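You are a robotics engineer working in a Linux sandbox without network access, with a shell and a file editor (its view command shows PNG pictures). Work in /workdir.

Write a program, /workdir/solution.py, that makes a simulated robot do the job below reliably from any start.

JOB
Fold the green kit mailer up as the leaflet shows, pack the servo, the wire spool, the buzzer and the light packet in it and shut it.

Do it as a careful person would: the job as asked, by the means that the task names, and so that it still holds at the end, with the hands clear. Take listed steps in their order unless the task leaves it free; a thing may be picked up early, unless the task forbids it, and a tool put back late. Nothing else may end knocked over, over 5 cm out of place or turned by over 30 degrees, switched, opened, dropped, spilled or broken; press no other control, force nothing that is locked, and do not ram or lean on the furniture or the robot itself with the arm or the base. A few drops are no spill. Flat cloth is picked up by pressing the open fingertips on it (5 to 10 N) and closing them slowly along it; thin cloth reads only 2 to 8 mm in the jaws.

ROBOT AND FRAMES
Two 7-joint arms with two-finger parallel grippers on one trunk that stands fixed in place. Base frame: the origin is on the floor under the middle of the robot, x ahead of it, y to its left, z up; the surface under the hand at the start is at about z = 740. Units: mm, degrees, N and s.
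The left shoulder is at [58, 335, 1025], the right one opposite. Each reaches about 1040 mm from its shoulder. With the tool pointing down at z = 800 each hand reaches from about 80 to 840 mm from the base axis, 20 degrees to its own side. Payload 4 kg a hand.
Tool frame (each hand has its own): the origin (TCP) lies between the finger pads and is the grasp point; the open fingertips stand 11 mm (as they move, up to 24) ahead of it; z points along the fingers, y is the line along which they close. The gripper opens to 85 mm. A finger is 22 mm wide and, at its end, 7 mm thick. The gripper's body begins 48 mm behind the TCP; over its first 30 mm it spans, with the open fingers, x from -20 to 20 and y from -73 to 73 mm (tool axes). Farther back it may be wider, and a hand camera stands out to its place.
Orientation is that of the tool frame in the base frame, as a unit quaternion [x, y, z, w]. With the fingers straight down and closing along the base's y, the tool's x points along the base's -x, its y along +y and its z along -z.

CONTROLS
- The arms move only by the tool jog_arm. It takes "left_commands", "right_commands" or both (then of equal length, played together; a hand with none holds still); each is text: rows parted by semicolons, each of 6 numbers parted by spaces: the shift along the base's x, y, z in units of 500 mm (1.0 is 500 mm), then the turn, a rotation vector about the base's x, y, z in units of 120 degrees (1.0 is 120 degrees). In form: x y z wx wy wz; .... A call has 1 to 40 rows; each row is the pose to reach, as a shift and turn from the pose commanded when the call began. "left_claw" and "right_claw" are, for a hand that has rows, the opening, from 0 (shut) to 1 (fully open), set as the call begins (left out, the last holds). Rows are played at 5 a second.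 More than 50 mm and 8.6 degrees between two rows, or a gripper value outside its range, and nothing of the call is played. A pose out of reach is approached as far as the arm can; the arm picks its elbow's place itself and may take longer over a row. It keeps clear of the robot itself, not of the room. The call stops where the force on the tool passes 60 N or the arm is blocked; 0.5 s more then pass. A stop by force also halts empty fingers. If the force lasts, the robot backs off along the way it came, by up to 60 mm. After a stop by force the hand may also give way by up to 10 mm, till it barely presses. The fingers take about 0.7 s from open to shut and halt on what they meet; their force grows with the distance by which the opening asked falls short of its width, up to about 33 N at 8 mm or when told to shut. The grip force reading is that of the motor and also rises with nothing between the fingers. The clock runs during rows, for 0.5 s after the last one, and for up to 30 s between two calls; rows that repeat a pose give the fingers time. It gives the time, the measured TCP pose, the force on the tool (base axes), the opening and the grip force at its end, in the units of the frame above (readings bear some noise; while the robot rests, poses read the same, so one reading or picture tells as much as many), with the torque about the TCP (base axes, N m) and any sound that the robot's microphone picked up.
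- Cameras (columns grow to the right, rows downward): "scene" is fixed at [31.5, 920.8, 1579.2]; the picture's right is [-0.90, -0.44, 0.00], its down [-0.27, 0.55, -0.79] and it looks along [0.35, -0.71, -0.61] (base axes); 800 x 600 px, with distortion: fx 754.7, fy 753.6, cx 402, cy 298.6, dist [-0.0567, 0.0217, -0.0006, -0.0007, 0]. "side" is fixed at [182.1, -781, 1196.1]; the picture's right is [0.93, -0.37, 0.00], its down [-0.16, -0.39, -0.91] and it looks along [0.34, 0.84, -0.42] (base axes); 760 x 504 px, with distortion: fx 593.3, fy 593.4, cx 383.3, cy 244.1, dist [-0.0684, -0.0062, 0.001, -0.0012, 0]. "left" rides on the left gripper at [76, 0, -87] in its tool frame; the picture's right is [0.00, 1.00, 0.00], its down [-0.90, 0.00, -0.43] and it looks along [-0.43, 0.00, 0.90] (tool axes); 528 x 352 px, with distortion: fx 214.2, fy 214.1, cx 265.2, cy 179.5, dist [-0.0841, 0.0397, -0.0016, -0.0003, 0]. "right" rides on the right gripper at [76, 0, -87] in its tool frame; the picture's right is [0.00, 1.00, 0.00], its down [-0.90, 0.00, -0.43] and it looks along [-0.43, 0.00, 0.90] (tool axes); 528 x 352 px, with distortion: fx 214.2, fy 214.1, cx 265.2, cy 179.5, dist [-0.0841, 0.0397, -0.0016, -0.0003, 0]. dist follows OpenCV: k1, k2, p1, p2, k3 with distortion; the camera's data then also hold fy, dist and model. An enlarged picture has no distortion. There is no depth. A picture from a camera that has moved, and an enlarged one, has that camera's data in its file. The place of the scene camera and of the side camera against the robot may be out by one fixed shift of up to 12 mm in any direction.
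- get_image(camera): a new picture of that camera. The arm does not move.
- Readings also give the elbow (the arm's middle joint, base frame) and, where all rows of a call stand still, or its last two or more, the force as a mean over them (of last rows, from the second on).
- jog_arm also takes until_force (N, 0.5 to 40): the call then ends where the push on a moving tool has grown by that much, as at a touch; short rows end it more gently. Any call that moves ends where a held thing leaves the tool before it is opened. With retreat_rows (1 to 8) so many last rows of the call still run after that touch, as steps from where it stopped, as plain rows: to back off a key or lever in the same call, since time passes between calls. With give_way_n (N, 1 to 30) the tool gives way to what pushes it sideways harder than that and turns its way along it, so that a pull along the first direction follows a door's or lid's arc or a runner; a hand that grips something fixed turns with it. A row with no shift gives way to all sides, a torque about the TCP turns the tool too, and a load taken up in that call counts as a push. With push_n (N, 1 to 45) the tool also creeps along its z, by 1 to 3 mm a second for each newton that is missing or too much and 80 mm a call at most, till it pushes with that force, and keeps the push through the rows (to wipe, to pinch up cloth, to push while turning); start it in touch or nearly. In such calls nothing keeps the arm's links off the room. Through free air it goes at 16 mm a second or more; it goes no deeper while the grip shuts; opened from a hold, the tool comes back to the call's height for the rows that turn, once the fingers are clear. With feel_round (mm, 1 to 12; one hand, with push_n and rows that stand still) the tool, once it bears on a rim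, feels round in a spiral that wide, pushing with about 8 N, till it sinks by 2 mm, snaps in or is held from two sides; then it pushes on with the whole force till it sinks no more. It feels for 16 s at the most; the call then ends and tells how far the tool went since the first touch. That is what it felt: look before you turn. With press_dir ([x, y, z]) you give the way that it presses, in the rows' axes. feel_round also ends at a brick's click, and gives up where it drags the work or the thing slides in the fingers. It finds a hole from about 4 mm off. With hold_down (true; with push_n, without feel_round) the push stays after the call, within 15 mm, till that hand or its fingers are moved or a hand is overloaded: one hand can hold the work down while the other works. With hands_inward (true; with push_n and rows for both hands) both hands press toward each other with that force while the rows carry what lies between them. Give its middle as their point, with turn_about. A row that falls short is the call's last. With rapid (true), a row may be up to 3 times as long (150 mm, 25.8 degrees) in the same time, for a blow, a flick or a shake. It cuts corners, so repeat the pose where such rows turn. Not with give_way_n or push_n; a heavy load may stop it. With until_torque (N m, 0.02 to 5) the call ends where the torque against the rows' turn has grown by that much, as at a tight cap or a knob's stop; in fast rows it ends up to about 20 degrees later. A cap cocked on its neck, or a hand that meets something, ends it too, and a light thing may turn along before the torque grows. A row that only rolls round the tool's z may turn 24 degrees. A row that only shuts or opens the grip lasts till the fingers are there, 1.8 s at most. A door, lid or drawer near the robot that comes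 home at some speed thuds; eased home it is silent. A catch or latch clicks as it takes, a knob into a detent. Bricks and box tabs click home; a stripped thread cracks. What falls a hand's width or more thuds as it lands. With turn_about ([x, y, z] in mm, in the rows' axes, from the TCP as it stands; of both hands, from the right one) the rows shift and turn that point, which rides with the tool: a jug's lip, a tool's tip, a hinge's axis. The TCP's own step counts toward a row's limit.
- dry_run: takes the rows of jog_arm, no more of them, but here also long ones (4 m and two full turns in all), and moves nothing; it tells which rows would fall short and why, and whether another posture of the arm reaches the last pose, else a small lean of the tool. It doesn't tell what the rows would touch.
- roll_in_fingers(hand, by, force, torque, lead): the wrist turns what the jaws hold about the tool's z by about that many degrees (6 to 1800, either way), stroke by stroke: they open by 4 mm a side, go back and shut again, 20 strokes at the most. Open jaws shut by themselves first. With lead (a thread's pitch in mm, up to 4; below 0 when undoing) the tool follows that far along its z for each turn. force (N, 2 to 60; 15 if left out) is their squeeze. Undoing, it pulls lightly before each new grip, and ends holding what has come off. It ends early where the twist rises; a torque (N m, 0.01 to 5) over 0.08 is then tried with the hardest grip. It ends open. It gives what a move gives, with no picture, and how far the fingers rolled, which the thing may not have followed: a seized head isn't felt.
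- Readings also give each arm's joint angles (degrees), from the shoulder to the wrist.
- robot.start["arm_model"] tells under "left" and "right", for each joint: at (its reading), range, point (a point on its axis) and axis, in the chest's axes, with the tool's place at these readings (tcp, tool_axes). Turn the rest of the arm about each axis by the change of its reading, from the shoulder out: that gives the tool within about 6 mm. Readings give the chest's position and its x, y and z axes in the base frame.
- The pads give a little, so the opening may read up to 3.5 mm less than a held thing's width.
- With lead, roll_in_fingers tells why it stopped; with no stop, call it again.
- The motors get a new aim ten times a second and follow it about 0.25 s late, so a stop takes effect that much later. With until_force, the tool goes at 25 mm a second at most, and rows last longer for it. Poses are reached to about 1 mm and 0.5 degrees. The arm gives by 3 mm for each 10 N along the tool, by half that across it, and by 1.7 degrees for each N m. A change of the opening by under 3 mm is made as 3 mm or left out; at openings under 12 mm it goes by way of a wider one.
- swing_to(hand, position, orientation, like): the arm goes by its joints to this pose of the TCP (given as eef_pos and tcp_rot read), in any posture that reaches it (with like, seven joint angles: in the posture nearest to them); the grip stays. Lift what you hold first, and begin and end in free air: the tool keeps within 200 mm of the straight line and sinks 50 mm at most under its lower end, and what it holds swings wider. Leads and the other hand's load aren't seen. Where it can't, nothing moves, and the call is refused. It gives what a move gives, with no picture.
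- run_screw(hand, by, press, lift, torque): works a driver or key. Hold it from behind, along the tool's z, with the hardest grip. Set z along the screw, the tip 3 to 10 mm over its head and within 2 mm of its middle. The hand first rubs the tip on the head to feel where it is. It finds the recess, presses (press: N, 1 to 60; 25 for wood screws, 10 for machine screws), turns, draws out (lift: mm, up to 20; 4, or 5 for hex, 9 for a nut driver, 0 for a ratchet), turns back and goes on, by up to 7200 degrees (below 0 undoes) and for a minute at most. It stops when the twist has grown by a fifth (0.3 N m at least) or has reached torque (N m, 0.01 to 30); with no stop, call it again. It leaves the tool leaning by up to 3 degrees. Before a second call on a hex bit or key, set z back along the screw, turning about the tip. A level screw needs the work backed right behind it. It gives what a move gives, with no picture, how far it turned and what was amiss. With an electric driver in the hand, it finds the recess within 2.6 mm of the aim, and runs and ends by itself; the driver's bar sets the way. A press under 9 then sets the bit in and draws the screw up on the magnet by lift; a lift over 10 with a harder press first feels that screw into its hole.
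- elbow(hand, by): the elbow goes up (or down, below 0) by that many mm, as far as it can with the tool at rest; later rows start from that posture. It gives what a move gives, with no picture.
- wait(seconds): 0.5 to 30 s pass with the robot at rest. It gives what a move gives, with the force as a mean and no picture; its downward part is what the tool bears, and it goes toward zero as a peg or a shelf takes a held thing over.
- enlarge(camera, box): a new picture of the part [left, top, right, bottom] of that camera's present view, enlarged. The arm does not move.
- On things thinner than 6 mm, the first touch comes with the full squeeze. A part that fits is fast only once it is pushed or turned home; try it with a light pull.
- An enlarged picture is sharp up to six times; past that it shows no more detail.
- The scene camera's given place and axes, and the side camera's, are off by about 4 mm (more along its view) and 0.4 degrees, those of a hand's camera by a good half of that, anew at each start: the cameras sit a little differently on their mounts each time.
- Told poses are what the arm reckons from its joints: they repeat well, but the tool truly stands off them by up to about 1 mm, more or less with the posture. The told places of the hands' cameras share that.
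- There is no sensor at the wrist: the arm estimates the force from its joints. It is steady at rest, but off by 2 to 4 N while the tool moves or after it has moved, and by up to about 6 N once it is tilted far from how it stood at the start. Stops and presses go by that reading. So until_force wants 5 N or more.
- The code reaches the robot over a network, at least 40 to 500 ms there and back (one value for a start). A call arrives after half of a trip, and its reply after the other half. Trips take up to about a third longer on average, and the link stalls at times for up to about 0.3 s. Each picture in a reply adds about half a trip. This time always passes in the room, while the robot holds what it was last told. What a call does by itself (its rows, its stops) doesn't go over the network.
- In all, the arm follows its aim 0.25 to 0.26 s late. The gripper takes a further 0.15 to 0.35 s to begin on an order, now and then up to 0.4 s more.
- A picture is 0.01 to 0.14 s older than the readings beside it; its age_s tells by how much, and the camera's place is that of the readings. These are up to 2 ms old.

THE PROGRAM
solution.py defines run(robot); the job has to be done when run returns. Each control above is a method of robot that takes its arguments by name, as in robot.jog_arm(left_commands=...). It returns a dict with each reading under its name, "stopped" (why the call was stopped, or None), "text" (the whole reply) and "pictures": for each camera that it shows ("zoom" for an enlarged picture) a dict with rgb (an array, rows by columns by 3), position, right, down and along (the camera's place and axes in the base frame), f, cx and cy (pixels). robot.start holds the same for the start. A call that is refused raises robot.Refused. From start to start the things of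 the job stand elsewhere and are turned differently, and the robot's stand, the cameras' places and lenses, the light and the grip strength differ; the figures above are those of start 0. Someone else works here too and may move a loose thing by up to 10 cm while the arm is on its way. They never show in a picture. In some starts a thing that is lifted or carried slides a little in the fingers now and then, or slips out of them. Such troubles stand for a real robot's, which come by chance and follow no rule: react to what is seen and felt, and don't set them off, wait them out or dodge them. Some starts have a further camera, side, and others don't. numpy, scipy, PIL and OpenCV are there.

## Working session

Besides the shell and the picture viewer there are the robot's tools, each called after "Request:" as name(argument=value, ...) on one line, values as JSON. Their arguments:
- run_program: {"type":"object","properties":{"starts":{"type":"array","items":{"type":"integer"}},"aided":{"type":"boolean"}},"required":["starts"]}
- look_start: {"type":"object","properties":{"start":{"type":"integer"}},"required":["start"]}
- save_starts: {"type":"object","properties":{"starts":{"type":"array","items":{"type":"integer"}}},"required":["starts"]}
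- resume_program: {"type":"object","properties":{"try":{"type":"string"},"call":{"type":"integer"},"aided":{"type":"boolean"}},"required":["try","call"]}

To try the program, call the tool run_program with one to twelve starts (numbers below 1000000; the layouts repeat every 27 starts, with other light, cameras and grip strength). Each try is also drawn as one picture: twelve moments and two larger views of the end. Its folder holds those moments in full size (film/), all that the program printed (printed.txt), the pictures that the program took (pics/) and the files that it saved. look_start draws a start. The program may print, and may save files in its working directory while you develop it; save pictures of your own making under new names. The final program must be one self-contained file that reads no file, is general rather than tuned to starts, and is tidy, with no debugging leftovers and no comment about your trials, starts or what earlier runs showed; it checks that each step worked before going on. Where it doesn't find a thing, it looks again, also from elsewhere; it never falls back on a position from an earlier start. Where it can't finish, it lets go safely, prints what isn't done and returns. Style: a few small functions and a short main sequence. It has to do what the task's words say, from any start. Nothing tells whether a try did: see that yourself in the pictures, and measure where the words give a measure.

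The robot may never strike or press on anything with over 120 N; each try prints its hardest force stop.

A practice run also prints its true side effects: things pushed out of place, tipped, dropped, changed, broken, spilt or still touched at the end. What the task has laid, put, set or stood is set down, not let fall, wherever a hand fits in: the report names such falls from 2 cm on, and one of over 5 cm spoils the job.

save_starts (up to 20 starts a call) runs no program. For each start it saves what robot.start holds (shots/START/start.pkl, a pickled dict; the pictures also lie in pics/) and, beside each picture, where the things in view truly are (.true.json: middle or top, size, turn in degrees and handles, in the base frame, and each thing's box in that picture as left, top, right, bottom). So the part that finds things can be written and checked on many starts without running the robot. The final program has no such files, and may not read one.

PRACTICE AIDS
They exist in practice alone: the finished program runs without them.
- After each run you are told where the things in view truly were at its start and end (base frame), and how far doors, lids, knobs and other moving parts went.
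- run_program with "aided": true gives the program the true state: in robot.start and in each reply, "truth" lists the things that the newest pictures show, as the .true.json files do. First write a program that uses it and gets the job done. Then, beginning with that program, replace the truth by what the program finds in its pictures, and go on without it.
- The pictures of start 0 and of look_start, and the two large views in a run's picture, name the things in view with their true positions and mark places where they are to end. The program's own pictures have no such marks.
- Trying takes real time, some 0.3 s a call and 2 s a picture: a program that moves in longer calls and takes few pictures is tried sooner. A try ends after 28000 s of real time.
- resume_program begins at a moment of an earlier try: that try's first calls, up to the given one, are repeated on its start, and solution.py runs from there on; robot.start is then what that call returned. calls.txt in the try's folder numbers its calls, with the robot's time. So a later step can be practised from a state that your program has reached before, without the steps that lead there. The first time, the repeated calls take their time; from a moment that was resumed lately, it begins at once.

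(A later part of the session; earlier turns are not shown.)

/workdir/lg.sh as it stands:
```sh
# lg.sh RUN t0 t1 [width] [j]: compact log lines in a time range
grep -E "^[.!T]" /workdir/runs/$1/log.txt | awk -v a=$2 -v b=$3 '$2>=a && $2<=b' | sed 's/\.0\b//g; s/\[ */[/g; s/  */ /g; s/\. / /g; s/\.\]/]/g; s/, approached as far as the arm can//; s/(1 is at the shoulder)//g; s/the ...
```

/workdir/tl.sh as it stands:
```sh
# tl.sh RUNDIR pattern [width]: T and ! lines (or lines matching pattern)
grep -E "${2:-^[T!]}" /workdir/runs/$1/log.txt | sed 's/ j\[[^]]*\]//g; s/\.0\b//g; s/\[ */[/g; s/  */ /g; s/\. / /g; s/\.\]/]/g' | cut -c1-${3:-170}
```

Request:
run_program(starts=[11,13,1,7], aided=true)

```text
start 11: the program ran to its end; ended at 685 s after 287 calls; force stops 1, the hardest at 60 N; side effects: none; picture: runs/048_start11/film.png
truly, at the start (base frame, mm): green kit mailer middle [489.0, 33.0, 741.0], turned -101.0 degrees; servo middle [632.0, 261.0, 749.0], turned -104.0 degrees; green kit mailer inside top [493.0, 33.0, 743.0], turned -101.0 degrees; wire spool middle [445.0, 339.0, 750.0], turned -16.0 degrees; buzzer middle [656.0, -347.0, 748.0], turned -4.0 degrees; light packet middle [583.0, -242.0, 749.0], turned -9.0 degrees; green kit mailer left inner wall middle [526.0, 229.0, 741.0], turned to 0.0 degrees (shut 90.0, open 0.0); green kit mailer left wall top middle [520.0, 195.0, 741.0], turned to 0.0 degrees (shut 90.0, open 0.0); green kit mailer left outer wall middle [513.0, 161.0, 741.0], turned to -0.0 degrees (shut 90.0, open 0.0); green kit mailer left back ear middle [597.0, 135.0, 741.0], turned to 0.0 degrees (shut 90.0, open 0.0); green kit mailer right back ear middle [553.0, -100.0, 741.0], turned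 to 0.0 degrees (shut 90.0, open 0.0); green kit mailer left front ear middle [426.0, 167.0, 741.0], turned to -0.0 degrees (shut 90.0, open 0.0); green kit mailer right wall top middle [459.0, -129.0, 741.0], turned to 0.0 degrees (shut 90.0, open 0.0); green kit mailer right inner wall middle [453.0, -162.0, 741.0], turned to 0.0 degrees (shut 90.0, open 0.0); green kit mailer right outer wall middle [466.0, -94.0, 741.0], turned to -0.0 degrees (shut 90.0, open 0.0); green kit mailer right lid wing middle [641.0, -107.0, 741.0], turned to 0.0 degrees (shut 90.0, open 0.0)
truly, at the end (base frame, mm): green kit mailer middle [450.0, 5.0, 741.0], turned -88.0 degrees; servo middle [632.0, 261.0, 749.0], turned -104.0 degrees; green kit mailer inside top [454.0, 5.0, 743.0], turned -88.0 degrees; wire spool middle [445.0, 339.0, 750.0], turned -16.0 degrees; buzzer middle [656.0, -347.0, 748.0], turned -4.0 degrees; light packet middle [558.0, -355.0, 749.0], turned 90.0 degrees; green kit mailer right lid wing middle [511.0, -103.0, 860.0], turned to 0.0 degrees (shut 90.0, open 0.0); green kit mailer left lid wing middle [504.0, 117.0, 860.0], turned to 0.0 degrees (shut 90.0, open 0.0); green kit mailer right wall top middle [453.0, -90.0, 805.0], turned to 81.4 degrees (shut 90.0, open 0.0); green kit mailer left wall top middle [447.0, 100.0, 805.0], turned to 89.8 degrees (shut 90.0, open 0.0); green kit mailer right outer wall middle [453.0, -93.0, 773.0], turned to 89.6 degrees (shut 90.0, open 0.0); green kit mailer right front ear middle [421.0, -91.0, 772.0], turned to 89.5 degrees (shut 90.0, open 0.0); green kit mailer right inner wall middle [452.0, -86.0, 775.0], turned to 97.8 degrees (shut 90.0, open 0.0); green kit mailer right back ear middle [484.0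, -89.0, 772.0], turned to 89.5 degrees (shut 90.0, open 0.0); green kit mailer left outer wall middle [447.0, 104.0, 773.0], turned to 89.6 degrees (shut 90.0, open 0.0); green kit mailer left front ear middle [415.0, 99.0, 772.0], turned to 89.5 degrees (shut 90.0, open 0.0)
truly, parts that move: green kit mailer left inner wall turns from 90 (shut) to 0 (open) degrees: 0 at the start, 0 to 102.7 on the way, 89.6 at the end; green kit mailer left wall top turns from 90 (shut) to 0 (open) degrees: 0 at the start, -0.5 to 99.2 on the way, 89.8 at the end; green kit mailer left outer wall turns from 90 (shut) to 0 (open) degrees: -0 at the start, -0.1 to 90.4 on the way, 89.6 at the end; green kit mailer left back ear turns from 90 (shut) to 0 (open) degrees: 0 at the start, -60.4 to 146.4 on the way, 90 at the end; green kit mailer right back ear turns from 90 (shut) to 0 (open) degrees: 0 at the start, -60.4 to 144.2 on the way, 89.5 at the end; green kit mailer left front ear turns from 90 (shut) to 0 (open) degrees: -0 at the start, -56.4 to 144.9 on the way, 89.5 at the end; green kit mailer right wall top turns from 90 (shut) to 0 (open) degrees: 0 at the start, -0.2 to 88.4 on the way, 81.4 at the end; green kit mailer right inner wall turns from 90 (shut) to 0 (open) degrees: 0 at the start, 0 to 110 on the way, 97.8 at the end
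Trouble: the hand was stopped: stopped in row 1 (right hand): the force on the tool passed its limit at 60 N (the readings are from after the stop); the commanded pose is now the measured one
Not done: roll the left side in; pack the servo; pack the wire spool; pack the buzzer; pack the light packet; bend the left wing; bend the right wing; bend the tuck flap; shut the lid

start 13: the program ran to its end; ended at 706 s after 302 calls; force stops 1, the hardest at 60 N; side effects: none; picture: runs/048_start13/film.png
truly, at the start (base frame, mm): green kit mailer middle [397.0, 135.0, 741.0], turned -55.0 degrees; servo middle [500.0, 412.0, 749.0], turned -111.0 degrees; green kit mailer inside top [400.0, 137.0, 743.0], turned -55.0 degrees; wire spool middle [376.0, 378.0, 750.0], turned 20.0 degrees; buzzer middle [496.0, -224.0, 748.0], turned -34.0 degrees; light packet middle [552.0, -138.0, 749.0], turned -62.0 degrees; green kit mailer right inner wall middle [512.0, -28.0, 741.0], turned to 0.0 degrees (shut 90.0, open 0.0); green kit mailer right wall top middle [492.0, 0.0, 741.0], turned to 0.0 degrees (shut 90.0, open 0.0); green kit mailer right outer wall middle [472.0, 28.0, 741.0], turned to -0.0 degrees (shut 90.0, open 0.0); leaflet middle [750.0, 27.0, 873.0], turned -96.0 degrees; green kit mailer right front ear middle [395.0, -13.0, 741.0], turned to -0.0 degrees (shut 90.0, open 0.0); green kit mailer right back ear middle [537.0, 87.0, 741.0], turned to 0.0 degrees (shut 90.0, open 0.0); green kit mailer left lid wing middle [476.0, 326.0, 741.0], turned to 0.0 degrees (shut 90.0, open 0.0); green kit mailer tuck flap middle [607.0, 283.0, 741.0], turned to -0.0 degrees (shut 90.0, open 0.0); green kit mailer lid middle [539.0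, 235.0, 741.0], turned to -0.0 degrees (shut 90.0, open 0.0); green kit mailer left back ear middle [398.0, 283.0, 741.0], turned to 0.0 degrees (shut 90.0, open 0.0)
truly, at the end (base frame, mm): green kit mailer middle [450.0, 5.0, 741.0], turned -88.0 degrees; servo middle [500.0, 412.0, 749.0], turned -111.0 degrees; green kit mailer inside top [454.0, 5.0, 743.0], turned -88.0 degrees; wire spool middle [376.0, 378.0, 750.0], turned 20.0 degrees; buzzer middle [531.0, -355.0, 748.0], turned -34.0 degrees; light packet middle [651.0, -355.0, 749.0], turned -90.0 degrees; green kit mailer right lid wing middle [512.0, -103.0, 860.0], turned to 0.1 degrees (shut 90.0, open 0.0); green kit mailer left lid wing middle [504.0, 117.0, 860.0], turned to 0.1 degrees (shut 90.0, open 0.0); green kit mailer right wall top middle [453.0, -90.0, 805.0], turned to 82.1 degrees (shut 90.0, open 0.0); green kit mailer left wall top middle [446.0, 100.0, 804.0], turned to 93.0 degrees (shut 90.0, open 0.0); green kit mailer right outer wall middle [454.0, -94.0, 773.0], turned to 89.6 degrees (shut 90.0, open 0.0); green kit mailer right inner wall middle [453.0, -87.0, 774.0], turned to 97.2 degrees (shut 90.0, open 0.0); green kit mailer right front ear middle [422.0, -92.0, 772.0], turned to 89.5 degrees (shut 90.0, open 0.0); green kit mailer right back ear middle [485.0, -89.0, 772.0], turned to 89.5 degrees (shut 90.0, open 0.0); green kit mailer left outer wall middle [446.0, 103.0, 773.0], turned to 89.6 degrees (shut 90.0, open 0.0); green kit mailer left front ear middle [414.0, 98.0, 772.0], turned to 89.5 degrees (shut 90.0, open 0.0)
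truly, parts that move: green kit mailer right inner wall turns from 90 (shut) to 0 (open) degrees: 0 at the start, 0 to 109.9 on the way, 97.2 at the end; green kit mailer right wall top turns from 90 (shut) to 0 (open) degrees: 0 at the start, -0.5 to 88.1 on the way, 82.1 at the end; green kit mailer right outer wall turns from 90 (shut) to 0 (open) degrees: -0 at the start, -0.1 to 90.4 on the way, 89.6 at the end; green kit mailer right front ear turns from 90 (shut) to 0 (open) degrees: -0 at the start, -52.2 to 144.8 on the way, 89.5 at the end; green kit mailer right back ear turns from 90 (shut) to 0 (open) degrees: 0 at the start, -70 to 141.1 on the way, 89.5 at the end; green kit mailer left lid wing turns from 90 (shut) to 0 (open) degrees: 0 at the start, 0 to 0.1 on the way, 0.1 at the end; green kit mailer tuck flap turns from 90 (shut) to 0 (open) degrees: -0 at the start, -0 to -0 on the way, -0 at the end; green kit mailer lid turns from 90 (shut) to 0 (open) degrees: -0 at the start, -12.3 to 28.3 on the way, -1.3 at the end
Trouble: the hand was stopped: stopped in row 1 (right hand): the force on the tool passed its limit at 60 N (the readings are from after the stop); the commanded pose is now the measured one
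Not done: roll the left side in; pack the servo; pack the wire spool; pack the buzzer; pack the light packet; bend the left wing; bend the right wing; bend the tuck flap; shut the lid

start 1: the program ran to its end; ended at 870 s after 370 calls; force stops 0; side effects: none; picture: runs/048_start1/film.png
truly, at the start (base frame, mm): green kit mailer middle [321.0, -24.0, 741.0], turned -64.0 degrees; servo middle [312.0, 317.0, 749.0], turned 172.0 degrees; green kit mailer inside top [325.0, -22.0, 743.0], turned -64.0 degrees; wire spool middle [492.0, 276.0, 750.0], turned -35.0 degrees; buzzer middle [459.0, -379.0, 748.0], turned -138.0 degrees; light packet middle [334.0, -411.0, 749.0], turned 178.0 degrees; green kit mailer tuck flap middle [553.0, 87.0, 741.0], turned to -0.0 degrees (shut 90.0, open 0.0); green kit mailer lid middle [479.0, 51.0, 741.0], turned to -0.0 degrees (shut 90.0, open 0.0); green kit mailer left lid wing middle [431.0, 151.0, 741.0], turned to 0.0 degrees (shut 90.0, open 0.0); green kit mailer right inner wall middle [407.0, -204.0, 741.0], turned to 0.0 degrees (shut 90.0, open 0.0); green kit mailer right wall top middle [393.0, -173.0, 741.0], turned to 0.0 degrees (shut 90.0, open 0.0); green kit mailer right lid wing middle [527.0, -48.0, 741.0], turned to 0.0 degrees (shut 90.0, open 0.0); green kit mailer back wall middle [401.0, 14.0, 741.0], turned to -0.0 degrees (shut 90.0, open 0.0); green kit mailer left back ear middle [348.0, 121.0, 741.0], turned to 0.0 degrees (shut 90.0, open 0.0); green kit mailer right outer wall middle [377.0, -141.0, 741.0], turned to -0.0 degrees (shut 90.0, open 0.0); leaflet middle [751.0, -74.0, 873.0], turned -96.0 degrees
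truly, at the end (base frame, mm): green kit mailer middle [448.0, -14.0, 741.0], turned -92.0 degrees; servo middle [475.0, -50.0, 752.0], turned 89.0 degrees; green kit mailer inside top [452.0, -14.0, 743.0], turned -92.0 degrees; wire spool middle [477.0, 14.0, 753.0], turned -36.0 degrees; buzzer middle [427.0, 33.0, 751.0], turned -138.0 degrees; light packet middle [424.0, -35.0, 752.0], turned -93.0 degrees; green kit mailer right wall top middle [445.0, -109.0, 805.0], turned to 82.6 degrees (shut 90.0, open 0.0); green kit mailer left wall top middle [452.0, 81.0, 804.0], turned to 93.2 degrees (shut 90.0, open 0.0); green kit mailer right outer wall middle [445.0, -113.0, 773.0], turned to 89.6 degrees (shut 90.0, open 0.0); green kit mailer left outer wall middle [452.0, 84.0, 773.0], turned to 89.6 degrees (shut 90.0, open 0.0); green kit mailer right inner wall middle [445.0, -105.0, 774.0], turned to 96.6 degrees (shut 90.0, open 0.0); green kit mailer right front ear middle [413.0, -108.0, 772.0], turned to 89.5 degrees (shut 90.0, open 0.0); green kit mailer left front ear middle [420.0, 82.0, 772.0], turned to 89.5 degrees (shut 90.0, open 0.0); green kit mailer right back ear middle [476.0, -110.0, 771.0], turned to 89.5 degrees (shut 90.0, open 0.0); green kit mailer right lid wing middle [446.0, -100.0, 779.0], turned to 92.7 degrees (shut 90.0, open 0.0); green kit mailer left inner wall middle [451.0, 77.0, 773.0], turned to 86.1 degrees (shut 90.0, open 0.0)
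truly, parts that move: green kit mailer tuck flap turns from 90 (shut) to 0 (open) degrees: -0 at the start, -0 to 114 on the way, 88.4 at the end; green kit mailer lid turns from 90 (shut) to 0 (open) degrees: -0 at the start, -11.9 to 91.2 on the way, 91.2 at the end; green kit mailer left lid wing turns from 90 (shut) to 0 (open) degrees: 0 at the start, 0 to 157.9 on the way, 90.8 at the end; green kit mailer right inner wall turns from 90 (shut) to 0 (open) degrees: 0 at the start, 0 to 110.9 on the way, 96.6 at the end; green kit mailer right wall top turns from 90 (shut) to 0 (open) degrees: 0 at the start, -0.4 to 90.9 on the way, 82.6 at the end; green kit mailer right lid wing turns from 90 (shut) to 0 (open) degrees: 0 at the start, -0.3 to 160.9 on the way, 92.7 at the end; green kit mailer back wall turns from 90 (shut) to 0 (open) degrees: -0 at the start, -0 to 159.4 on the way, 91.1 at the end; green kit mailer left back ear turns from 90 (shut) to 0 (open) degrees: 0 at the start, -68.2 to 146 on the way, 89.5 at the end
Trouble: the light packet cannot be gripped where it lies
The mailer is folded, packed and shut.

start 7: the program ran to its end; ended at 840 s after 363 calls; force stops 0; side effects: none; picture: runs/048_start7/film.png
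truly, at the start (base frame, mm): green kit mailer middle [362.0, 75.0, 741.0], turned -94.0 degrees; servo middle [482.0, 383.0, 749.0], turned -99.0 degrees; green kit mailer inside top [366.0, 74.0, 743.0], turned -94.0 degrees; wire spool middle [525.0, 263.0, 750.0], turned 125.0 degrees; buzzer middle [394.0, -276.0, 748.0], turned -99.0 degrees; light packet middle [525.0, -252.0, 749.0], turned 5.0 degrees; green kit mailer right lid wing middle [529.0, -46.0, 741.0], turned to 0.0 degrees (shut 90.0, open 0.0); green kit mailer right back ear middle [441.0, -51.0, 741.0], turned to 0.0 degrees (shut 90.0, open 0.0); green kit mailer right inner wall middle [349.0, -124.0, 741.0], turned to 0.0 degrees (shut 90.0, open 0.0); green kit mailer right wall top middle [351.0, -90.0, 741.0], turned to 0.0 degrees (shut 90.0, open 0.0); green kit mailer right outer wall middle [354.0, -55.0, 741.0], turned to -0.0 degrees (shut 90.0, open 0.0); green kit mailer left lid wing middle [543.0, 174.0, 741.0], turned to 0.0 degrees (shut 90.0, open 0.0); green kit mailer left inner wall middle [374.0, 273.0, 741.0], turned to 0.0 degrees (shut 90.0, open 0.0); green kit mailer left back ear middle [456.0, 189.0, 741.0], turned to 0.0 degrees (shut 90.0, open 0.0); green kit mailer lid middle [536.0, 64.0, 741.0], turned to -0.0 degrees (shut 90.0, open 0.0); green kit mailer left wall top middle [372.0, 239.0, 741.0], turned to 0.0 degrees (shut 90.0, open 0.0)
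truly, at the end (base frame, mm): green kit mailer middle [453.0, -6.0, 741.0], turned -90.0 degrees; servo middle [479.0, -39.0, 752.0], turned -90.0 degrees; green kit mailer inside top [457.0, -6.0, 743.0], turned -90.0 degrees; wire spool middle [478.0, 25.0, 753.0], turned 126.0 degrees; buzzer middle [429.0, 41.0, 751.0], turned -99.0 degrees; light packet middle [428.0, -28.0, 752.0], turned 89.0 degrees; green kit mailer left wall top middle [452.0, 89.0, 805.0], turned to 90.3 degrees (shut 90.0, open 0.0); green kit mailer right wall top middle [453.0, -101.0, 805.0], turned to 81.9 degrees (shut 90.0, open 0.0); green kit mailer left outer wall middle [452.0, 93.0, 773.0], turned to 89.6 degrees (shut 90.0, open 0.0); green kit mailer right outer wall middle [453.0, -105.0, 773.0], turned to 89.6 degrees (shut 90.0, open 0.0); green kit mailer left front ear middle [420.0, 89.0, 772.0], turned to 89.5 degrees (shut 90.0, open 0.0); green kit mailer left inner wall middle [452.0, 85.0, 773.0], turned to 89.0 degrees (shut 90.0, open 0.0); green kit mailer left lid wing middle [453.0, 81.0, 779.0], turned to 90.8 degrees (shut 90.0, open 0.0); green kit mailer right front ear middle [421.0, -101.0, 772.0], turned to 89.5 degrees (shut 90.0, open 0.0); green kit mailer right inner wall middle [453.0, -97.0, 774.0], turned to 97.4 degrees (shut 90.0, open 0.0); green kit mailer left back ear middle [483.0, 89.0, 771.0], turned to 89.5 degrees (shut 90.0, open 0.0)
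truly, parts that move: green kit mailer right lid wing turns from 90 (shut) to 0 (open) degrees: 0 at the start, -0.5 to 158.5 on the way, 91.2 at the end; green kit mailer right back ear turns from 90 (shut) to 0 (open) degrees: 0 at the start, -71.5 to 141.8 on the way, 89.5 at the end; green kit mailer right inner wall turns from 90 (shut) to 0 (open) degrees: 0 at the start, 0 to 110.1 on the way, 97.4 at the end; green kit mailer right wall top turns from 90 (shut) to 0 (open) degrees: 0 at the start, -0.4 to 88.2 on the way, 81.9 at the end; green kit mailer right outer wall turns from 90 (shut) to 0 (open) degrees: -0 at the start, -0.1 to 90.4 on the way, 89.6 at the end; green kit mailer left lid wing turns from 90 (shut) to 0 (open) degrees: 0 at the start, 0 to 157.8 on the way, 90.8 at the end; green kit mailer left inner wall turns from 90 (shut) to 0 (open) degrees: 0 at the start, 0 to 100.4 on the way, 89 at the end; green kit mailer left back ear turns from 90 (shut) to 0 (open) degrees: 0 at the start, -71.5 to 143.5 on the way, 89.5 at the end
The mailer is folded, packed and shut.
```

```bash
cd /workdir; ./tl.sh 048_start11 '^[SV!]' 200 | cut -c1-200
```

```text
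S 0 call 0 find the mailer and the parts
V 4 s004 q1.00 (490 27.9 -10.5) err(1 -5.1 0.5) mounts [2.63 2.55 0.51 0.47 -0.4 -0.06 1.27 1.8 -3.61 0.02 0.26 0.07]
V 21 s010 q0.98 (490 32.9 -10.6) err(1 -0.1 0.4) mounts [-5 1.47 -0.87 0.34 -0.09 -0.08 -1.78 2.62 -4.18 0.08 0.08 -0.02]
S 21 call 15 move the servo aside
S 21 call 15 move the wire spool aside
S 21 call 15 move the buzzer aside
S 21 call 15 move the light packet aside
S 55 call 27 square the blank
V 68 s015 q0.71 (413.5 -0.4 -1.3) err(0.5 -0.4 -0.3)
S 68 call 34 raise the front wall
V 80 s016 q0.65 (413.4 -0.6 -1.3) err(0.4 -0.6 -0.3)
V 125 s017 q0.95 (414.8 -1.8 -0.7) err(-0.2 -0.8 0.3) FW90 LFE-27 RFE-28
S 125 call 55 raise the back wall
V 135 s018 q0.94 (415.1 -1.9 -0.7) err(0.1 -0.9 0.3) FW91 LFE-28 RFE-29
V 183 s019 q0.91 (414.8 -3.1 -1.2) err(0.8 -2.1 -0.2) FW92 BW62 L9 TF2 LFE-29 LBE-1 RFE-30 RBE-0
! 212 raise_back l -2.3 210.4 51.7 271 8 -0 F[0 0 1] e[0 0 0] g59 stopped in row 3 (left hand): the held thing left the tool; the commanded pose is now the measured one
V 222 s021 q0.88 (413.8 -2 -1.3) err(-0.2 -0 -0.3) FW80 BW92 L1 TF-0 LFE-30 LBE-28 RFE-30 RBE-28
S 222 call 87 centre the mailer
V 235 s023 q0.92 (447.1 -0.2 -0.3) err(0.1 -0.2 -0.3) FW80 BW91 L1 TF-0 LFE-30 LBE-28 RFE-30 RBE-28
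S 235 call 94 fold the right ears in
V 235 s025 q0.91 (447.1 -0.2 -0.4) err(0.1 -0.2 -0.4) FW80 BW91 L1 TF-0 LFE-30 LBE-27 RFE-30 RBE-27
V 251 s026 q0.92 (447.2 -1 -0.4) err(0.2 -1 -0.4) FW80 BW91 L1 TF-1 LFE-30 LBE-27 RFE-30 RBE-28
V 282 s027 q0.88 (448.2 -2.1 -0.5) err(0.2 -1.1 -0.5) FW83 BW86 L-1 TF1 LFE-30 LBE-27 RFE83 RBE83
S 282 call 110 fold the left ears in
V 294 s029 q0.88 (448 -1.3 -0.5) err(0 -0.3 -0.5) FW83 BW85 L1 TF-0 LFE-30 LBE-28 RFE87[83] RBE89
V 309 s030 q0.77 (448.9 -0.1 -0.3) err(0.9 0.9 -0.3) FW83 BW86 L0 TF-1 LFE-31 LBE-28 RFE87[83] RBE89[82]
V 339 s031 q0.76 (449.6 0.6 -0.2) err(0.6 0.6 -0.2) FW84 BW84 L-1 TF1 LFE83 LBE84 RFE87[83] RBE89[82]
S 339 call 129 raise the left side
V 364 s032 q0.66 (450.7 1.5 0) err(0.7 1.5 0) FW84 BW84 L-2 TF0 LFE83 LBE84 LOW45 LWT11 LIW10 RFE87[83] RBE89[82]
S 364 call 140 raise the right side
V 376 s034 q0.78 (450 0.1 -0.2) err(0 0.1 -0.2) FW85 BW83 L-0 TF1 LFE83 LBE84 LOW44 LWT12 LIW10 RFE87[83] RBE87
V 393 s035 q0.82 (450.6 -0.8 -0.4) err(0.6 -0.8 -0.4) FW88[84] BW84 L-1 TF1 LFE83 LBE84 LOW43 LWT11 LIW9 RFE87[83] RBE88
V 420 s036 q0.58 (451.5 -1.6 -0.5) err(1.5 -0.6 -0.5) FW108[84] BW84 L-1 TF1 LFE83 LBE84 LOW46 LWT10 LIW8 RFE87 RBE88 ROW45 RWT11 RIW9
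S 420 call 161 roll the right side in
! 443 roll_side r 0.6 96 25.6 0 0 -8 F[-1 4 33] e[0.6 0.5 14.7] g10 heard: click, click
V 450 s037 q0.68 (452.4 -3.5 -0.2) err(1.4 -0.5 -0.2) FW100[87] BW87 L2 TF-1 LFE83 LBE84 LOW45[41] LWT10 LIW8 RFE91 RBE88 ROW94 RWT90 RIW90[98]
S 450 call 177 roll the left side in
V 463 s039 q0.77 (451.6 -2.5 -0.3) err(0.6 -0.5 -0.3) FW101 BW88 L0 TF-0 LFE83 LBE86 LOW41 LWT16[12] LIW4[9]
V 478 s040 q0.73 (451.7 -1.5 -0.4) err(0.7 0.5 -0.4) FW101[87] BW89 L-1 TF0 LFE83 LBE86 LOW42 LWT16 LIW4[9]
! 506 roll_side l 2.2 98.3 12.4 0 -0 -8 F[1 2 6] e[2.2 2.8 2.5] g9 heard: click, click
! 508 roll_side l 0.7 98.6 17.9 0 -1 -8 F[0 0 1] e[0 0 0] g36 stopped in row 1 (right hand): the force on the tool passed its limit at 60 N (the readings are from after the stop); the commanded pose i
! 508 TROUBLE roll_side the hand was stopped: stopped in row 1 (right hand): the force on the tool passed its limit at 60 N (the readings are from after the stop); the commanded pose is now the measur
V 527 s042 q0.83 (452.2 2.2 0.3) err(0.2 0.2 0.3) FW90 BW89 L-0 TF-1 LFE86[90] LBE85[90] LOW119[90] LWT15[80] LIW7[99]
V 542 s043 q0.81 (452.6 3 0.1) err(0.6 -0 0.1) FW90 BW88 L1 TF-2 LFE86 LBE85 LOW118 LWT15 LIW7[99]
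! 574 roll_side l -1.6 96.4 20.8 1 -1 -8 F[-1 0 0] e[-1.6 0.9 -4.1] g35
V 584 s044 q0.86 (454 5.1 0.8) err(1 0.1 -0.2) FW89 BW88 L1 TF-2 LFE86 LBE85 LOW91 LWT90 LIW90[86]
! 584 CHECK FAILED roll_side
! 618 roll_side l -1 96.1 20.5 1 -1 -7 F[-1 -1 0] e[-1.1 0.6 -4.4] g35
V 628 s045 q0.88 (454.4 6.4 1.4) err(0.4 -0.6 0.4) FW93[90] BW89 L0 TF-1 LFE86 LBE85 LOW92 LWT90 LIW90
! 628 CHECK FAILED roll_side
! 661 roll_side l -2.1 95.8 19.5 1 -1 -8 F[-1 0 0] e[-2.1 0.3 -5.4] g35
V 670 s046 q0.89 (453.6 7.4 2.3) err(0.6 0.4 0.3) FW93[90] BW89 L0 TF-2 LFE86 LBE85 LOW91 LWT90 LIW90
! 670 CHECK FAILED roll_side
! 677 retreat r -14.6 77.7 99.3 272 12 -0 F[0 -1 2] e[-4.2 3.3 -13.7] g14
```

```bash
cd /workdir; ./tl.sh 048_start1 '^[SVP!]' 170 | sed 's/ FW.*RW/ ../' | cut -c1-170
```

```text
S 0 call 0 find the mailer and the parts
V 20 s004 q0.95 (320.5 -27.4 25.3) err(-0.5 -3.4 -0.7) mounts [3.1 -6.72 -1.43 -0.37 -0.32 -0.62 -2.56 -0.46 5.73 -0.03 0.29 -0.44]
V 38 s010 q0.95 (321.5 -24.5 25.6) err(0.5 -0.5 -0.4) mounts [-2.07 -2.7 -0.71 0.03 -0.28 -0.18 -2.29 -1.74 4.09 0.01 -0.17 -0.24]
P 38 s010 ser 0.96 (312 316 171) err[0.5 2.5] -1
P 38 s010 wir 0.97 (492 275 0) err[0 -1]
P 38 s010 buz 0.98 (459 -379 0) err[0 0]
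P 38 s010 lig 0.98 (331 -412 0) err[-3 -1] 2
S 38 call 16 move the servo aside
P 48 s011 ser 0.96 (312 316 171) err[0.5 2.5] -1
P 52 s012 ser 0.97 (312 316 171) err[0.5 2.5] -1
P 65 s013 ser 0.96 (561 354 180) err[-0 2.5] 0
S 65 call 28 move the wire spool aside
P 68 s014 wir 0.98 (492 275 0) err[0 -1]
P 70 s015 wir 0.98 (492 276 0) err[0 0]
P 82 s016 wir 0.98 (471 394 0) err[1 -1]
S 82 call 40 move the buzzer aside
S 82 call 40 move the light packet aside
P 84 s017 lig 0.98 (337 -412 0) err[3 -1] 2
P 89 s018 lig 0.96 (314 -388 0) err[-2 -5] 1
! 89 TROUBLE make_room the light packet cannot be gripped where it lies
P 106 s019 lig 0.96 (305 -362 174) err[4 0] -1
P 110 s020 lig 0.98 (304 -362 174) err[3 0] -1
P 124 s021 lig 0.98 (560 -396 0) err[3 -1] 0
S 124 call 63 square the blank
V 139 s023 q0.95 (326 2.4 -2.8) err(0 -1.6 0.2)
S 139 call 71 raise the front wall
V 150 s024 q0.97 (327.2 1.7 -3) err(1.2 -2.3 0)
V 194 s025 q0.95 (328.1 0.9 -2.2) err(0.1 -1.1 -0.2) FW90 LFE-28 RFE-29
S 194 call 92 raise the back wall
V 203 s026 q0.91 (327.9 0.7 -2.2) err(-0.1 -1.3 -0.2) FW92 LFE-28 RFE-31
V 251 s027 q0.93 (326.8 0.3 -2.7) err(0.8 -1.7 0.3) FW91 BW61 L7 TF3 LFE-30 LBE-1 RFE-31 RBE-1
! 278 raise_back l -0.5 209.3 45 271 8 -0 F[1 0 -1] e[0 0 0] g60 stopped in row 3 (left hand): the held thing left the tool; the commanded pose is now the measured one
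V 288 s029 q0.92 (326.3 0.6 -2.5) err(0.3 -1.4 0.5) FW80 BW94 L0 TF-0 LFE-31 LBE-32 RFE-30 RBE-34
S 288 call 124 centre the mailer
V 302 s031 q0.90 (448 -0.8 -0.7) err(0 -1.8 0.3) FW80 BW89 L1 TF-1 LFE-31 LBE-32 RFE-30 RBE-34
S 302 call 131 fold the right ears in
V 302 s033 q0.88 (448 -0.7 -0.7) err(0 -1.7 0.3) FW80 BW89 L1 TF-1 LFE-30 LBE-32 RFE-30 RBE-34
V 318 s034 q0.94 (448.7 -1.2 -0.9) err(0.7 -2.2 0.1) FW80 BW90 L0 TF-0 LFE-30 LBE-32 RFE-31 RBE-33
V 348 s035 q0.88 (450.3 -1.8 -1.2) err(1.3 -1.8 -0.2) FW86 BW86 L-1 TF-1 LFE-32 LBE-32 RFE83 RBE83
S 348 call 147 fold the left ears in
V 360 s037 q0.86 (449.1 -1.5 -0.8) err(0.1 -1.5 0.2) FW84 BW84 L1 TF-1 LFE-30 LBE-31 RFE83 RBE83
V 375 s038 q0.90 (449.7 0.1 -0.8) err(-0.3 0.1 0.2) FW85 BW85 L0 TF-1 LFE-31 LBE-33 RFE83 RBE83
V 405 s039 q0.87 (451 1 -0.6) err(0 -0 0.4) FW85 BW85 L-1 TF-1 LFE83 LBE83 RFE83 RBE83
S 405 call 166 raise the left side
V 429 s040 q0.75 (451.6 1.7 -0.3) err(0.6 0.7 0.7) FW85 BW85 L-1 TF-0 LFE83 LBE83 LOW45 LWT12 LIW9 RFE83 RBE83
S 429 call 177 raise the right side
V 443 s042 q0.84 (451.4 -0 -0.8) err(0.4 -1 0.2) FW85 BW84 L-0 TF-1 LFE83 LBE84 LOW44 LWT12 LIW10 RFE82 RBE85
V 458 s043 q0.88 (452.6 -0.6 -1.2) err(1.6 -1.6 -0.2) FW84 BW86 L-2 TF-1 LFE83 LBE84 LOW44 LWT12 LIW10 RFE82 RBE86
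V 483 s044 q0.77 (453.7 -1.6 -1.4) err(1.7 -1.6 -0.4) ..T11 RIW10
S 483 call 198 roll the right side in
! 503 roll_side r 1.8 96.1 21.7 -0 -0 -8 F[-3 5 28] e[1.8 0.6 11.8] g10 heard: click, click
! 505 roll_side r 1.2 96.1 21.8 -0 0 -8 F[2 -1 -1] e[1.2 0.6 -3.1] g10
V 510 s045 q0.81 (453.6 -3.9 -1.3) err(0.6 -0.9 -0.3) ..T90 RIW90[98]
S 510 call 215 roll the left side in
V 522 s047 q0.74 (452.7 -3.5 -1.6) err(0.7 -1.5 -0.6) FW92 BW88 L-0 TF-0 LFE83 LBE86 LOW40 LWT17[11] LIW2[8]
V 538 s048 q0.77 (452.4 -2 -1.7) err(-0.6 -0 -0.7) FW92[88] BW89 L-1 TF0 LFE83 LBE86 LOW40 LWT15 LIW4[8]
! 554 roll_side l 0.8 91.2 27 0 1 -8 F[1 2 6] e[0 0 0] g18 stopped in row 3 (left hand): the held thing left the tool; the commanded pose is now the measured one
! 559 roll_side l 1.7 95.1 22.3 -0 -1 -8 F[1 5 30] e[1.6 -0.4 12.4] g10 heard: click, click
V 567 s049 q0.91 (454.1 -1.9 -1.6) err(0.1 0.1 -0.6) FW92 BW88 L1 TF-1 LFE83 LBE86 LOW97 LWT90 LIW90[98]
S 567 call 242 pack the servo
V 580 s050 q0.88 (454 -2.2 -1.4) err(0 -0.2 -0.4) L-1 TF0
P 583 s051 ser 0.96 (560 354 180) err[-1 2.5] 0
P 589 s052 ser 0.94 (561 355 180) err[-0 3.5] 0
P 610 s053 ser 0.95 (480 -37 90) err[4.5 -1.2] 1
S 617 call 260 pack the wire spool
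V 617 s054 q0.82 (453.1 -8 -0.8) err(0.1 -0 0.2) L-1 TF-0
P 621 s055 wir 0.98 (470 394 0) err[0 -1]
P 624 s056 wir 0.97 (470 394 0) err[0 -1]
! 636 carry l 25.5 28.4 14.2 -0 1 -17 F[3 0 0] e[-0.5 -0.6 7.5] g58
P 643 s057 wir 0.97 (481 20 0) err[0.1 -0 ]
S 647 call 274 pack the buzzer
V 647 s058 q0.76 (454.2 -8.8 -1) err(1.2 -0.8 0) L-1 TF-0
P 651 s059 buz 0.99 (460 -379 0) err[1 0]
P 654 s060 buz 0.99 (459 -379 0) err[0 0]
P 672 s061 buz 0.93 (430 32 0) err[0.2 1.2]
S 676 call 288 pack the light packet
V 676 s062 q0.76 (453.5 -6 -1.8) err(1.5 -2 0.2) L-1 TF-0
P 680 s063 lig 0.99 (560 -396 0) err[3 -1] 0
P 685 s064 lig 0.96 (561 -396 0) err[4 -1] 0
! 700 carry r -23.4 24.9 6.4 -0 1 -4 F[1 0 -1] e[1.6 -2.1 6.9] g78
P 706 s065 lig 0.99 (430 -34 90) err[2.5 -2 ] 1
S 712 call 302 bend the left wing
V 712 s067 q0.81 (451.4 -12.2 -0.8) err(0.4 -1.2 0.2) L-1 TF0
V 722 s068 q0.94 (450.1 -11.7 -1) err(0.1 -0.7 0) L-1 TF1
! 743 fold_wing r -56.2 4.5 36.6 90 10 -0 F[0 0 -1] e[0.5 -0.2 4.6] g30
V 749 s070 q0.83 (450.8 -12.8 -1.1) err(-0.2 -1.8 -0.1) L-3 TF0 LLW93
S 749 call 320 bend the right wing
V 749 s072 q0.83 (450.8 -12.7 -1.1) err(-0.2 -1.7 -0.1) L-3 TF0 LLW93
V 762 s073 q0.88 (450.1 -12.5 -0.9) err(1.1 -0.5 0.1) L-3 TF0 LLW97
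! 782 fold_wing l -57.2 3.7 37.9 90 10 0 F[1 0 0] e[0.1 -0.2 5.9] g30
V 788 s075 q0.81 (449.7 -12.7 -1.1) err(0.7 -0.7 -0.1) L-3 TF-0 LLW96[91] RLW98[93]
S 788 call 337 bend the tuck flap
V 788 s077 q0.81 (449.7 -12.6 -1.1) err(0.7 -0.6 -0.1) L-3 TF-0 LLW94[91] RLW96
V 795 s078 q0.78 (450.4 -12.5 -1.1) err(0.4 -0.5 -0.1) L-3 TF-1 LLW95[91] RLW96
V 819 s079 q0.86 (451.4 -13.6 -0.8) err(0.4 -1.6 0.2) L-4 TF38 LLW94[91] RLW96
S 819 call 350 shut the lid
V 868 s083 q0.82 (447.5 -14.9 -2.1) err(-0.5 -0.9 -0.1) L91 TF88 LLW94 RLW96[93]
```

```bash
cd /workdir; for r in 048_start13 048_start7; do echo == $r; ./tl.sh $r '^[P!]' 150; grep '^V' runs/$r/log.txt | awk '{print $4}' | tr '\n' ' '; echo; done; ./lg.sh 048_start13 520 560 | head -30
```

```text
== 048_start13
P 38 s010 ser 0.95 (504 413 252) err[0.7 2.3] 3
P 38 s010 wir 0.97 (377 376 0) err[1 -2]
P 38 s010 buz 0.99 (494 -224 0) err[-2 0]
P 38 s010 lig 0.99 (552 -138 117) err[0 0] -1
P 50 s011 buz 0.99 (495 -224 0) err[-1 0]
P 52 s012 buz 0.98 (495 -224 0) err[-1 0]
P 65 s013 buz 0.99 (530 -355 0) err[-1 0]
P 67 s014 lig 0.97 (552 -140 117) err[0 -2] -1
P 70 s015 lig 0.98 (551 -137 117) err[-1 1] -1
P 84 s016 lig 0.98 (650 -352 90) err[-1 3] 0
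! 240 raise_back l -1.1 208.3 44.6 270 9 -0 F[-1 -1 0] e[0 0 0] g60 stopped in row 3 (left hand): the held thing left the tool; the commanded pose is 
! 469 roll_side r 0.6 95 24.4 -0 -0 -9 F[-6 2 27] e[0.6 -0.5 13.5] g10 heard: click, click
! 534 roll_side l 2.1 97.9 11.9 0 -0 -8 F[3 2 3] e[2 2.4 2 ] g9 heard: click, click
! 537 roll_side l 0.8 97.2 21.1 1 -2 -8 F[1 -1 1] e[0 0 0] g36 stopped in row 1 (right hand): the force on the tool passed its limit at 60 N (the read
! 537 TROUBLE roll_side the hand was stopped: stopped in row 1 (right hand): the force on the tool passed its limit at 60 N (the readings are from aft
! 601 roll_side l -0.5 96.8 17 1 -1 -8 F[1 0 1] e[-0.5 1.3 -7.9] g35
! 610 CHECK FAILED roll_side
! 641 roll_side l -0.8 95.5 20.1 1 -1 -8 F[0 0 1] e[-0.8 -0 -4.8] g36
! 650 CHECK FAILED roll_side
! 680 roll_side l -1 95.1 20.2 1 -1 -8 F[-1 0 1] e[-1 -0.4 -4.7] g36
! 689 CHECK FAILED roll_side
! 696 retreat r -13.9 78 99.2 272 12 -1 F[1 1 0] e[-3.5 2.9 -13.4] g14
q1.00 q0.98 q0.98 q1.00 q0.97 q0.93 q0.90 q0.89 q0.89 q0.89 q0.88 q0.82 q0.85 q0.90 q0.86 q0.72 q0.76 q0.71 q0.68 q0.74 q0.68 q0.65 q0.72 q0.84 q0.80 q0.84 q0.84 
== 048_start7
P 36 s010 ser 0.96 (483 383 261) err[-2.5 0.5] 0
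P 36 s010 wir 0.98 (525 264 0) err[0 1]
P 36 s010 buz 0.99 (394 -276 0) err[0 0]
P 36 s010 lig 0.98 (528 -253 6) err[3 -1] 1
P 50 s011 wir 0.99 (525 264 0) err[0 1]
P 52 s012 wir 0.99 (524 264 0) err[-1 1]
P 64 s013 wir 0.99 (591 355 0) err[0 0]
P 66 s014 buz 0.99 (394 -277 0) err[0 -1]
P 70 s015 buz 0.99 (394 -277 0) err[0 -1]
P 82 s016 buz 0.99 (471 -396 0) err[1 -1]
P 84 s017 lig 0.98 (529 -253 6) err[4 -1] 1
P 89 s018 lig 0.95 (529 -253 0) err[4 -1] -5
P 103 s019 lig 0.98 (560 -357 90) err[0 -2] -3
! 264 raise_back l -0.5 209.7 45.4 271 8 0 F[0 0 0] e[0 0 0] g60 stopped in row 3 (left hand): the held thing left the tool; the commanded pose is now
! 493 roll_side r 0.7 96.3 23.1 0 0 -8 F[-5 3 27] e[0.7 0.8 13.2] g9 heard: click, click
! 546 roll_side l 1.3 97 23.1 0 -0 -8 F[-4 4 30] e[1.2 1.5 13.2] g9 heard: click, click
P 569 s049 ser 0.97 (482 383 261) err[-3.5 0.5] 0
P 573 s050 ser 0.93 (483 384 261) err[-2.5 1.5] 0
P 592 s051 ser 0.95 (484 -35 270) err[-1.6 -1.6] 0
P 603 s053 wir 0.99 (591 356 0) err[0 1]
P 605 s054 wir 0.96 (591 356 0) err[0 1]
P 623 s055 wir 0.99 (482 27 0) err[-0.1 -0.4]
P 633 s057 buz 0.99 (471 -396 0) err[1 -1]
P 635 s058 buz 0.99 (470 -396 0) err[0 -1]
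P 653 s059 buz 0.93 (431 37 0) err[0.1 0.3]
P 661 s061 lig 0.98 (560 -353 90) err[0 2] -3
P 664 s062 lig 0.98 (560 -354 90) err[0 1] -3
! 678 carry r -24.7 24.6 6.6 -0 1 -4 F[-1 -1 -1] e[0.3 -2.4 7.1] g79
P 684 s063 lig 0.98 (430 -29 90) err[1.4 -1.5] 1
! 719 fold_wing r -56.3 5.7 38.4 90 10 -0 F[-1 0 -2] e[-0 -0.6 6.4] g30
! 755 fold_wing l -55.6 4.5 38.1 90 10 0 F[-1 0 0] e[0.6 -0.2 6.1] g30
! 780 crease_flap r 69.7 19.5 180.8 89 1 -62 F[-1 -1 3] e[-2 -0.5 2.4] g3
! 800 shut_lid r 8.9 20 160.5 90 -0 1 F[-3 0 2] e[-1.4 0 2.7] g50
! 802 shut_lid r -9 19.8 132.3 90 -0 -9 F[-3 0 3] e[-3 -0.2 2 ] g50
! 804 shut_lid r -14 19.7 110.5 90 0 -14 F[-3 1 2] e[-2.9 -0.3 1.3] g50
q0.99 q0.97 q0.93 q0.99 q0.96 q0.93 q0.94 q0.92 q0.83 q0.84 q0.90 q0.86 q0.86 q0.89 q0.86 q0.75 q0.84 q0.85 q0.58 q0.71 q0.74 q0.71 q0.92 q0.85 q0.81 q0.81 q0.84 q0.82 q0.96 q0.85 q0.85 q0.89 q0.84 q0.85 q0.82 q0.88 q0.93 
 520 roll_side l 0.9 85 25.7 -0 0 -8 F[-1 -3 4] e[0.8 -0.5 0.9] g31
 522 roll_side l 0.4 88.8 25.6 -0 0 -8 F[-1 -3 1] e[0.3 -0.7 0.2] g23
 523 roll_side l 0.7 93.5 27.4 0 1 -8 F[0 -5 3] e[0.7 -2 1.5] g20
T 523 squeezed : box 454 1 yaw 1; LWT 86; LIW 80; LOW 89; LFE 89; RIW 97; LBE 89; ROW 90; RFE 90; RWT 82; RBE 90
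 525 roll_side l 0.9 93 26.1 0 0 -8 F[-4 0 32] e[0.9 -2.5 15.2] g20
 527 roll_side l 2.1 93.6 20 0 1 -8 F[-2 -1 21] e[2.1 -1.9 10.1] g18
T 527 dragged : box 454 1 yaw 1; LIW 90; LOW 89; LWT 79; LFE 89; LBE 89; RIW 97; ROW 90; RFE 90; RWT 82; RBE 90
 529 roll_side l 2.5 97.9 15.5 0 -0 -8 F[0 3 15] e[2.5 2.4 5.6] g9
T 529 dragged : box 454 1 yaw 1; LIW 104; LOW 90; LWT 76; LFE 90; LBE 90; RIW 97; ROW 90; RFE 90; RWT 82; RBE 90
 532 roll_side l 2.5 97.7 13.4 0 -0 -8 F[2 1 9] e[2.5 2.2 3.5] g9
T 532 dragged : box 454 1 yaw 1; LIW 101; LOW 90; LWT 79; LFE 90; LBE 90; RIW 97; ROW 90; RFE 90; RWT 82; RBE 90
! 534 roll_side l 2.1 97.9 11.9 0 -0 -8 F[3 2 3] e[2 2.4 2 ] g9 heard: click, click
T 534 dragged : box 454 1 yaw 1; LIW 100; LOW 90; LWT 80; LFE 90; LBE 90; RIW 97; ROW 90; RFE 90; RWT 82; RBE 90
 535 roll_side l 0.9 97.1 21.5 0 -1 -8 F[2 -2 -5] e[0.8 1.6 -3.4] g10
! 537 roll_side l 0.8 97.2 21.1 1 -2 -8 F[1 -1 1] e[0 0 0] g36 stopped in row 1 (right hand): the force on the tool passed its limit at 60 N
! 537 TROUBLE roll_side the hand was stopped: stopped in row 1 (right hand): the force on the tool passed its limit at 60 N (the readings ar
 538 retreat l 0.7 97.3 21.1 1 -2 -8 F[1 -1 1] e[-0.1 0.1 0 ] g50
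 540 retreat l -14.3 93.8 130.4 1 -2 -8 F[0 0 0] e[-0.2 -0.2 0.3] g50
 542 park l -10.2 255.6 160.2 0 35 -0 F[-1 0 0] e[-0.2 0.6 0.2] g50
 544 retreat r -8.2 47 4.7 270 12 -0 F[1 0 3] e[0.7 -0.2 0.3] g14
 545 retreat r -9 69.1 111.5 270 12 -0 F[1 1 0] e[0 -0.3 -0.9] g14
 554 park r -9.5 254.7 159.8 -0 35 -0 F[-1 -1 1] e[0.5 -0.3 -0.2] g14
```

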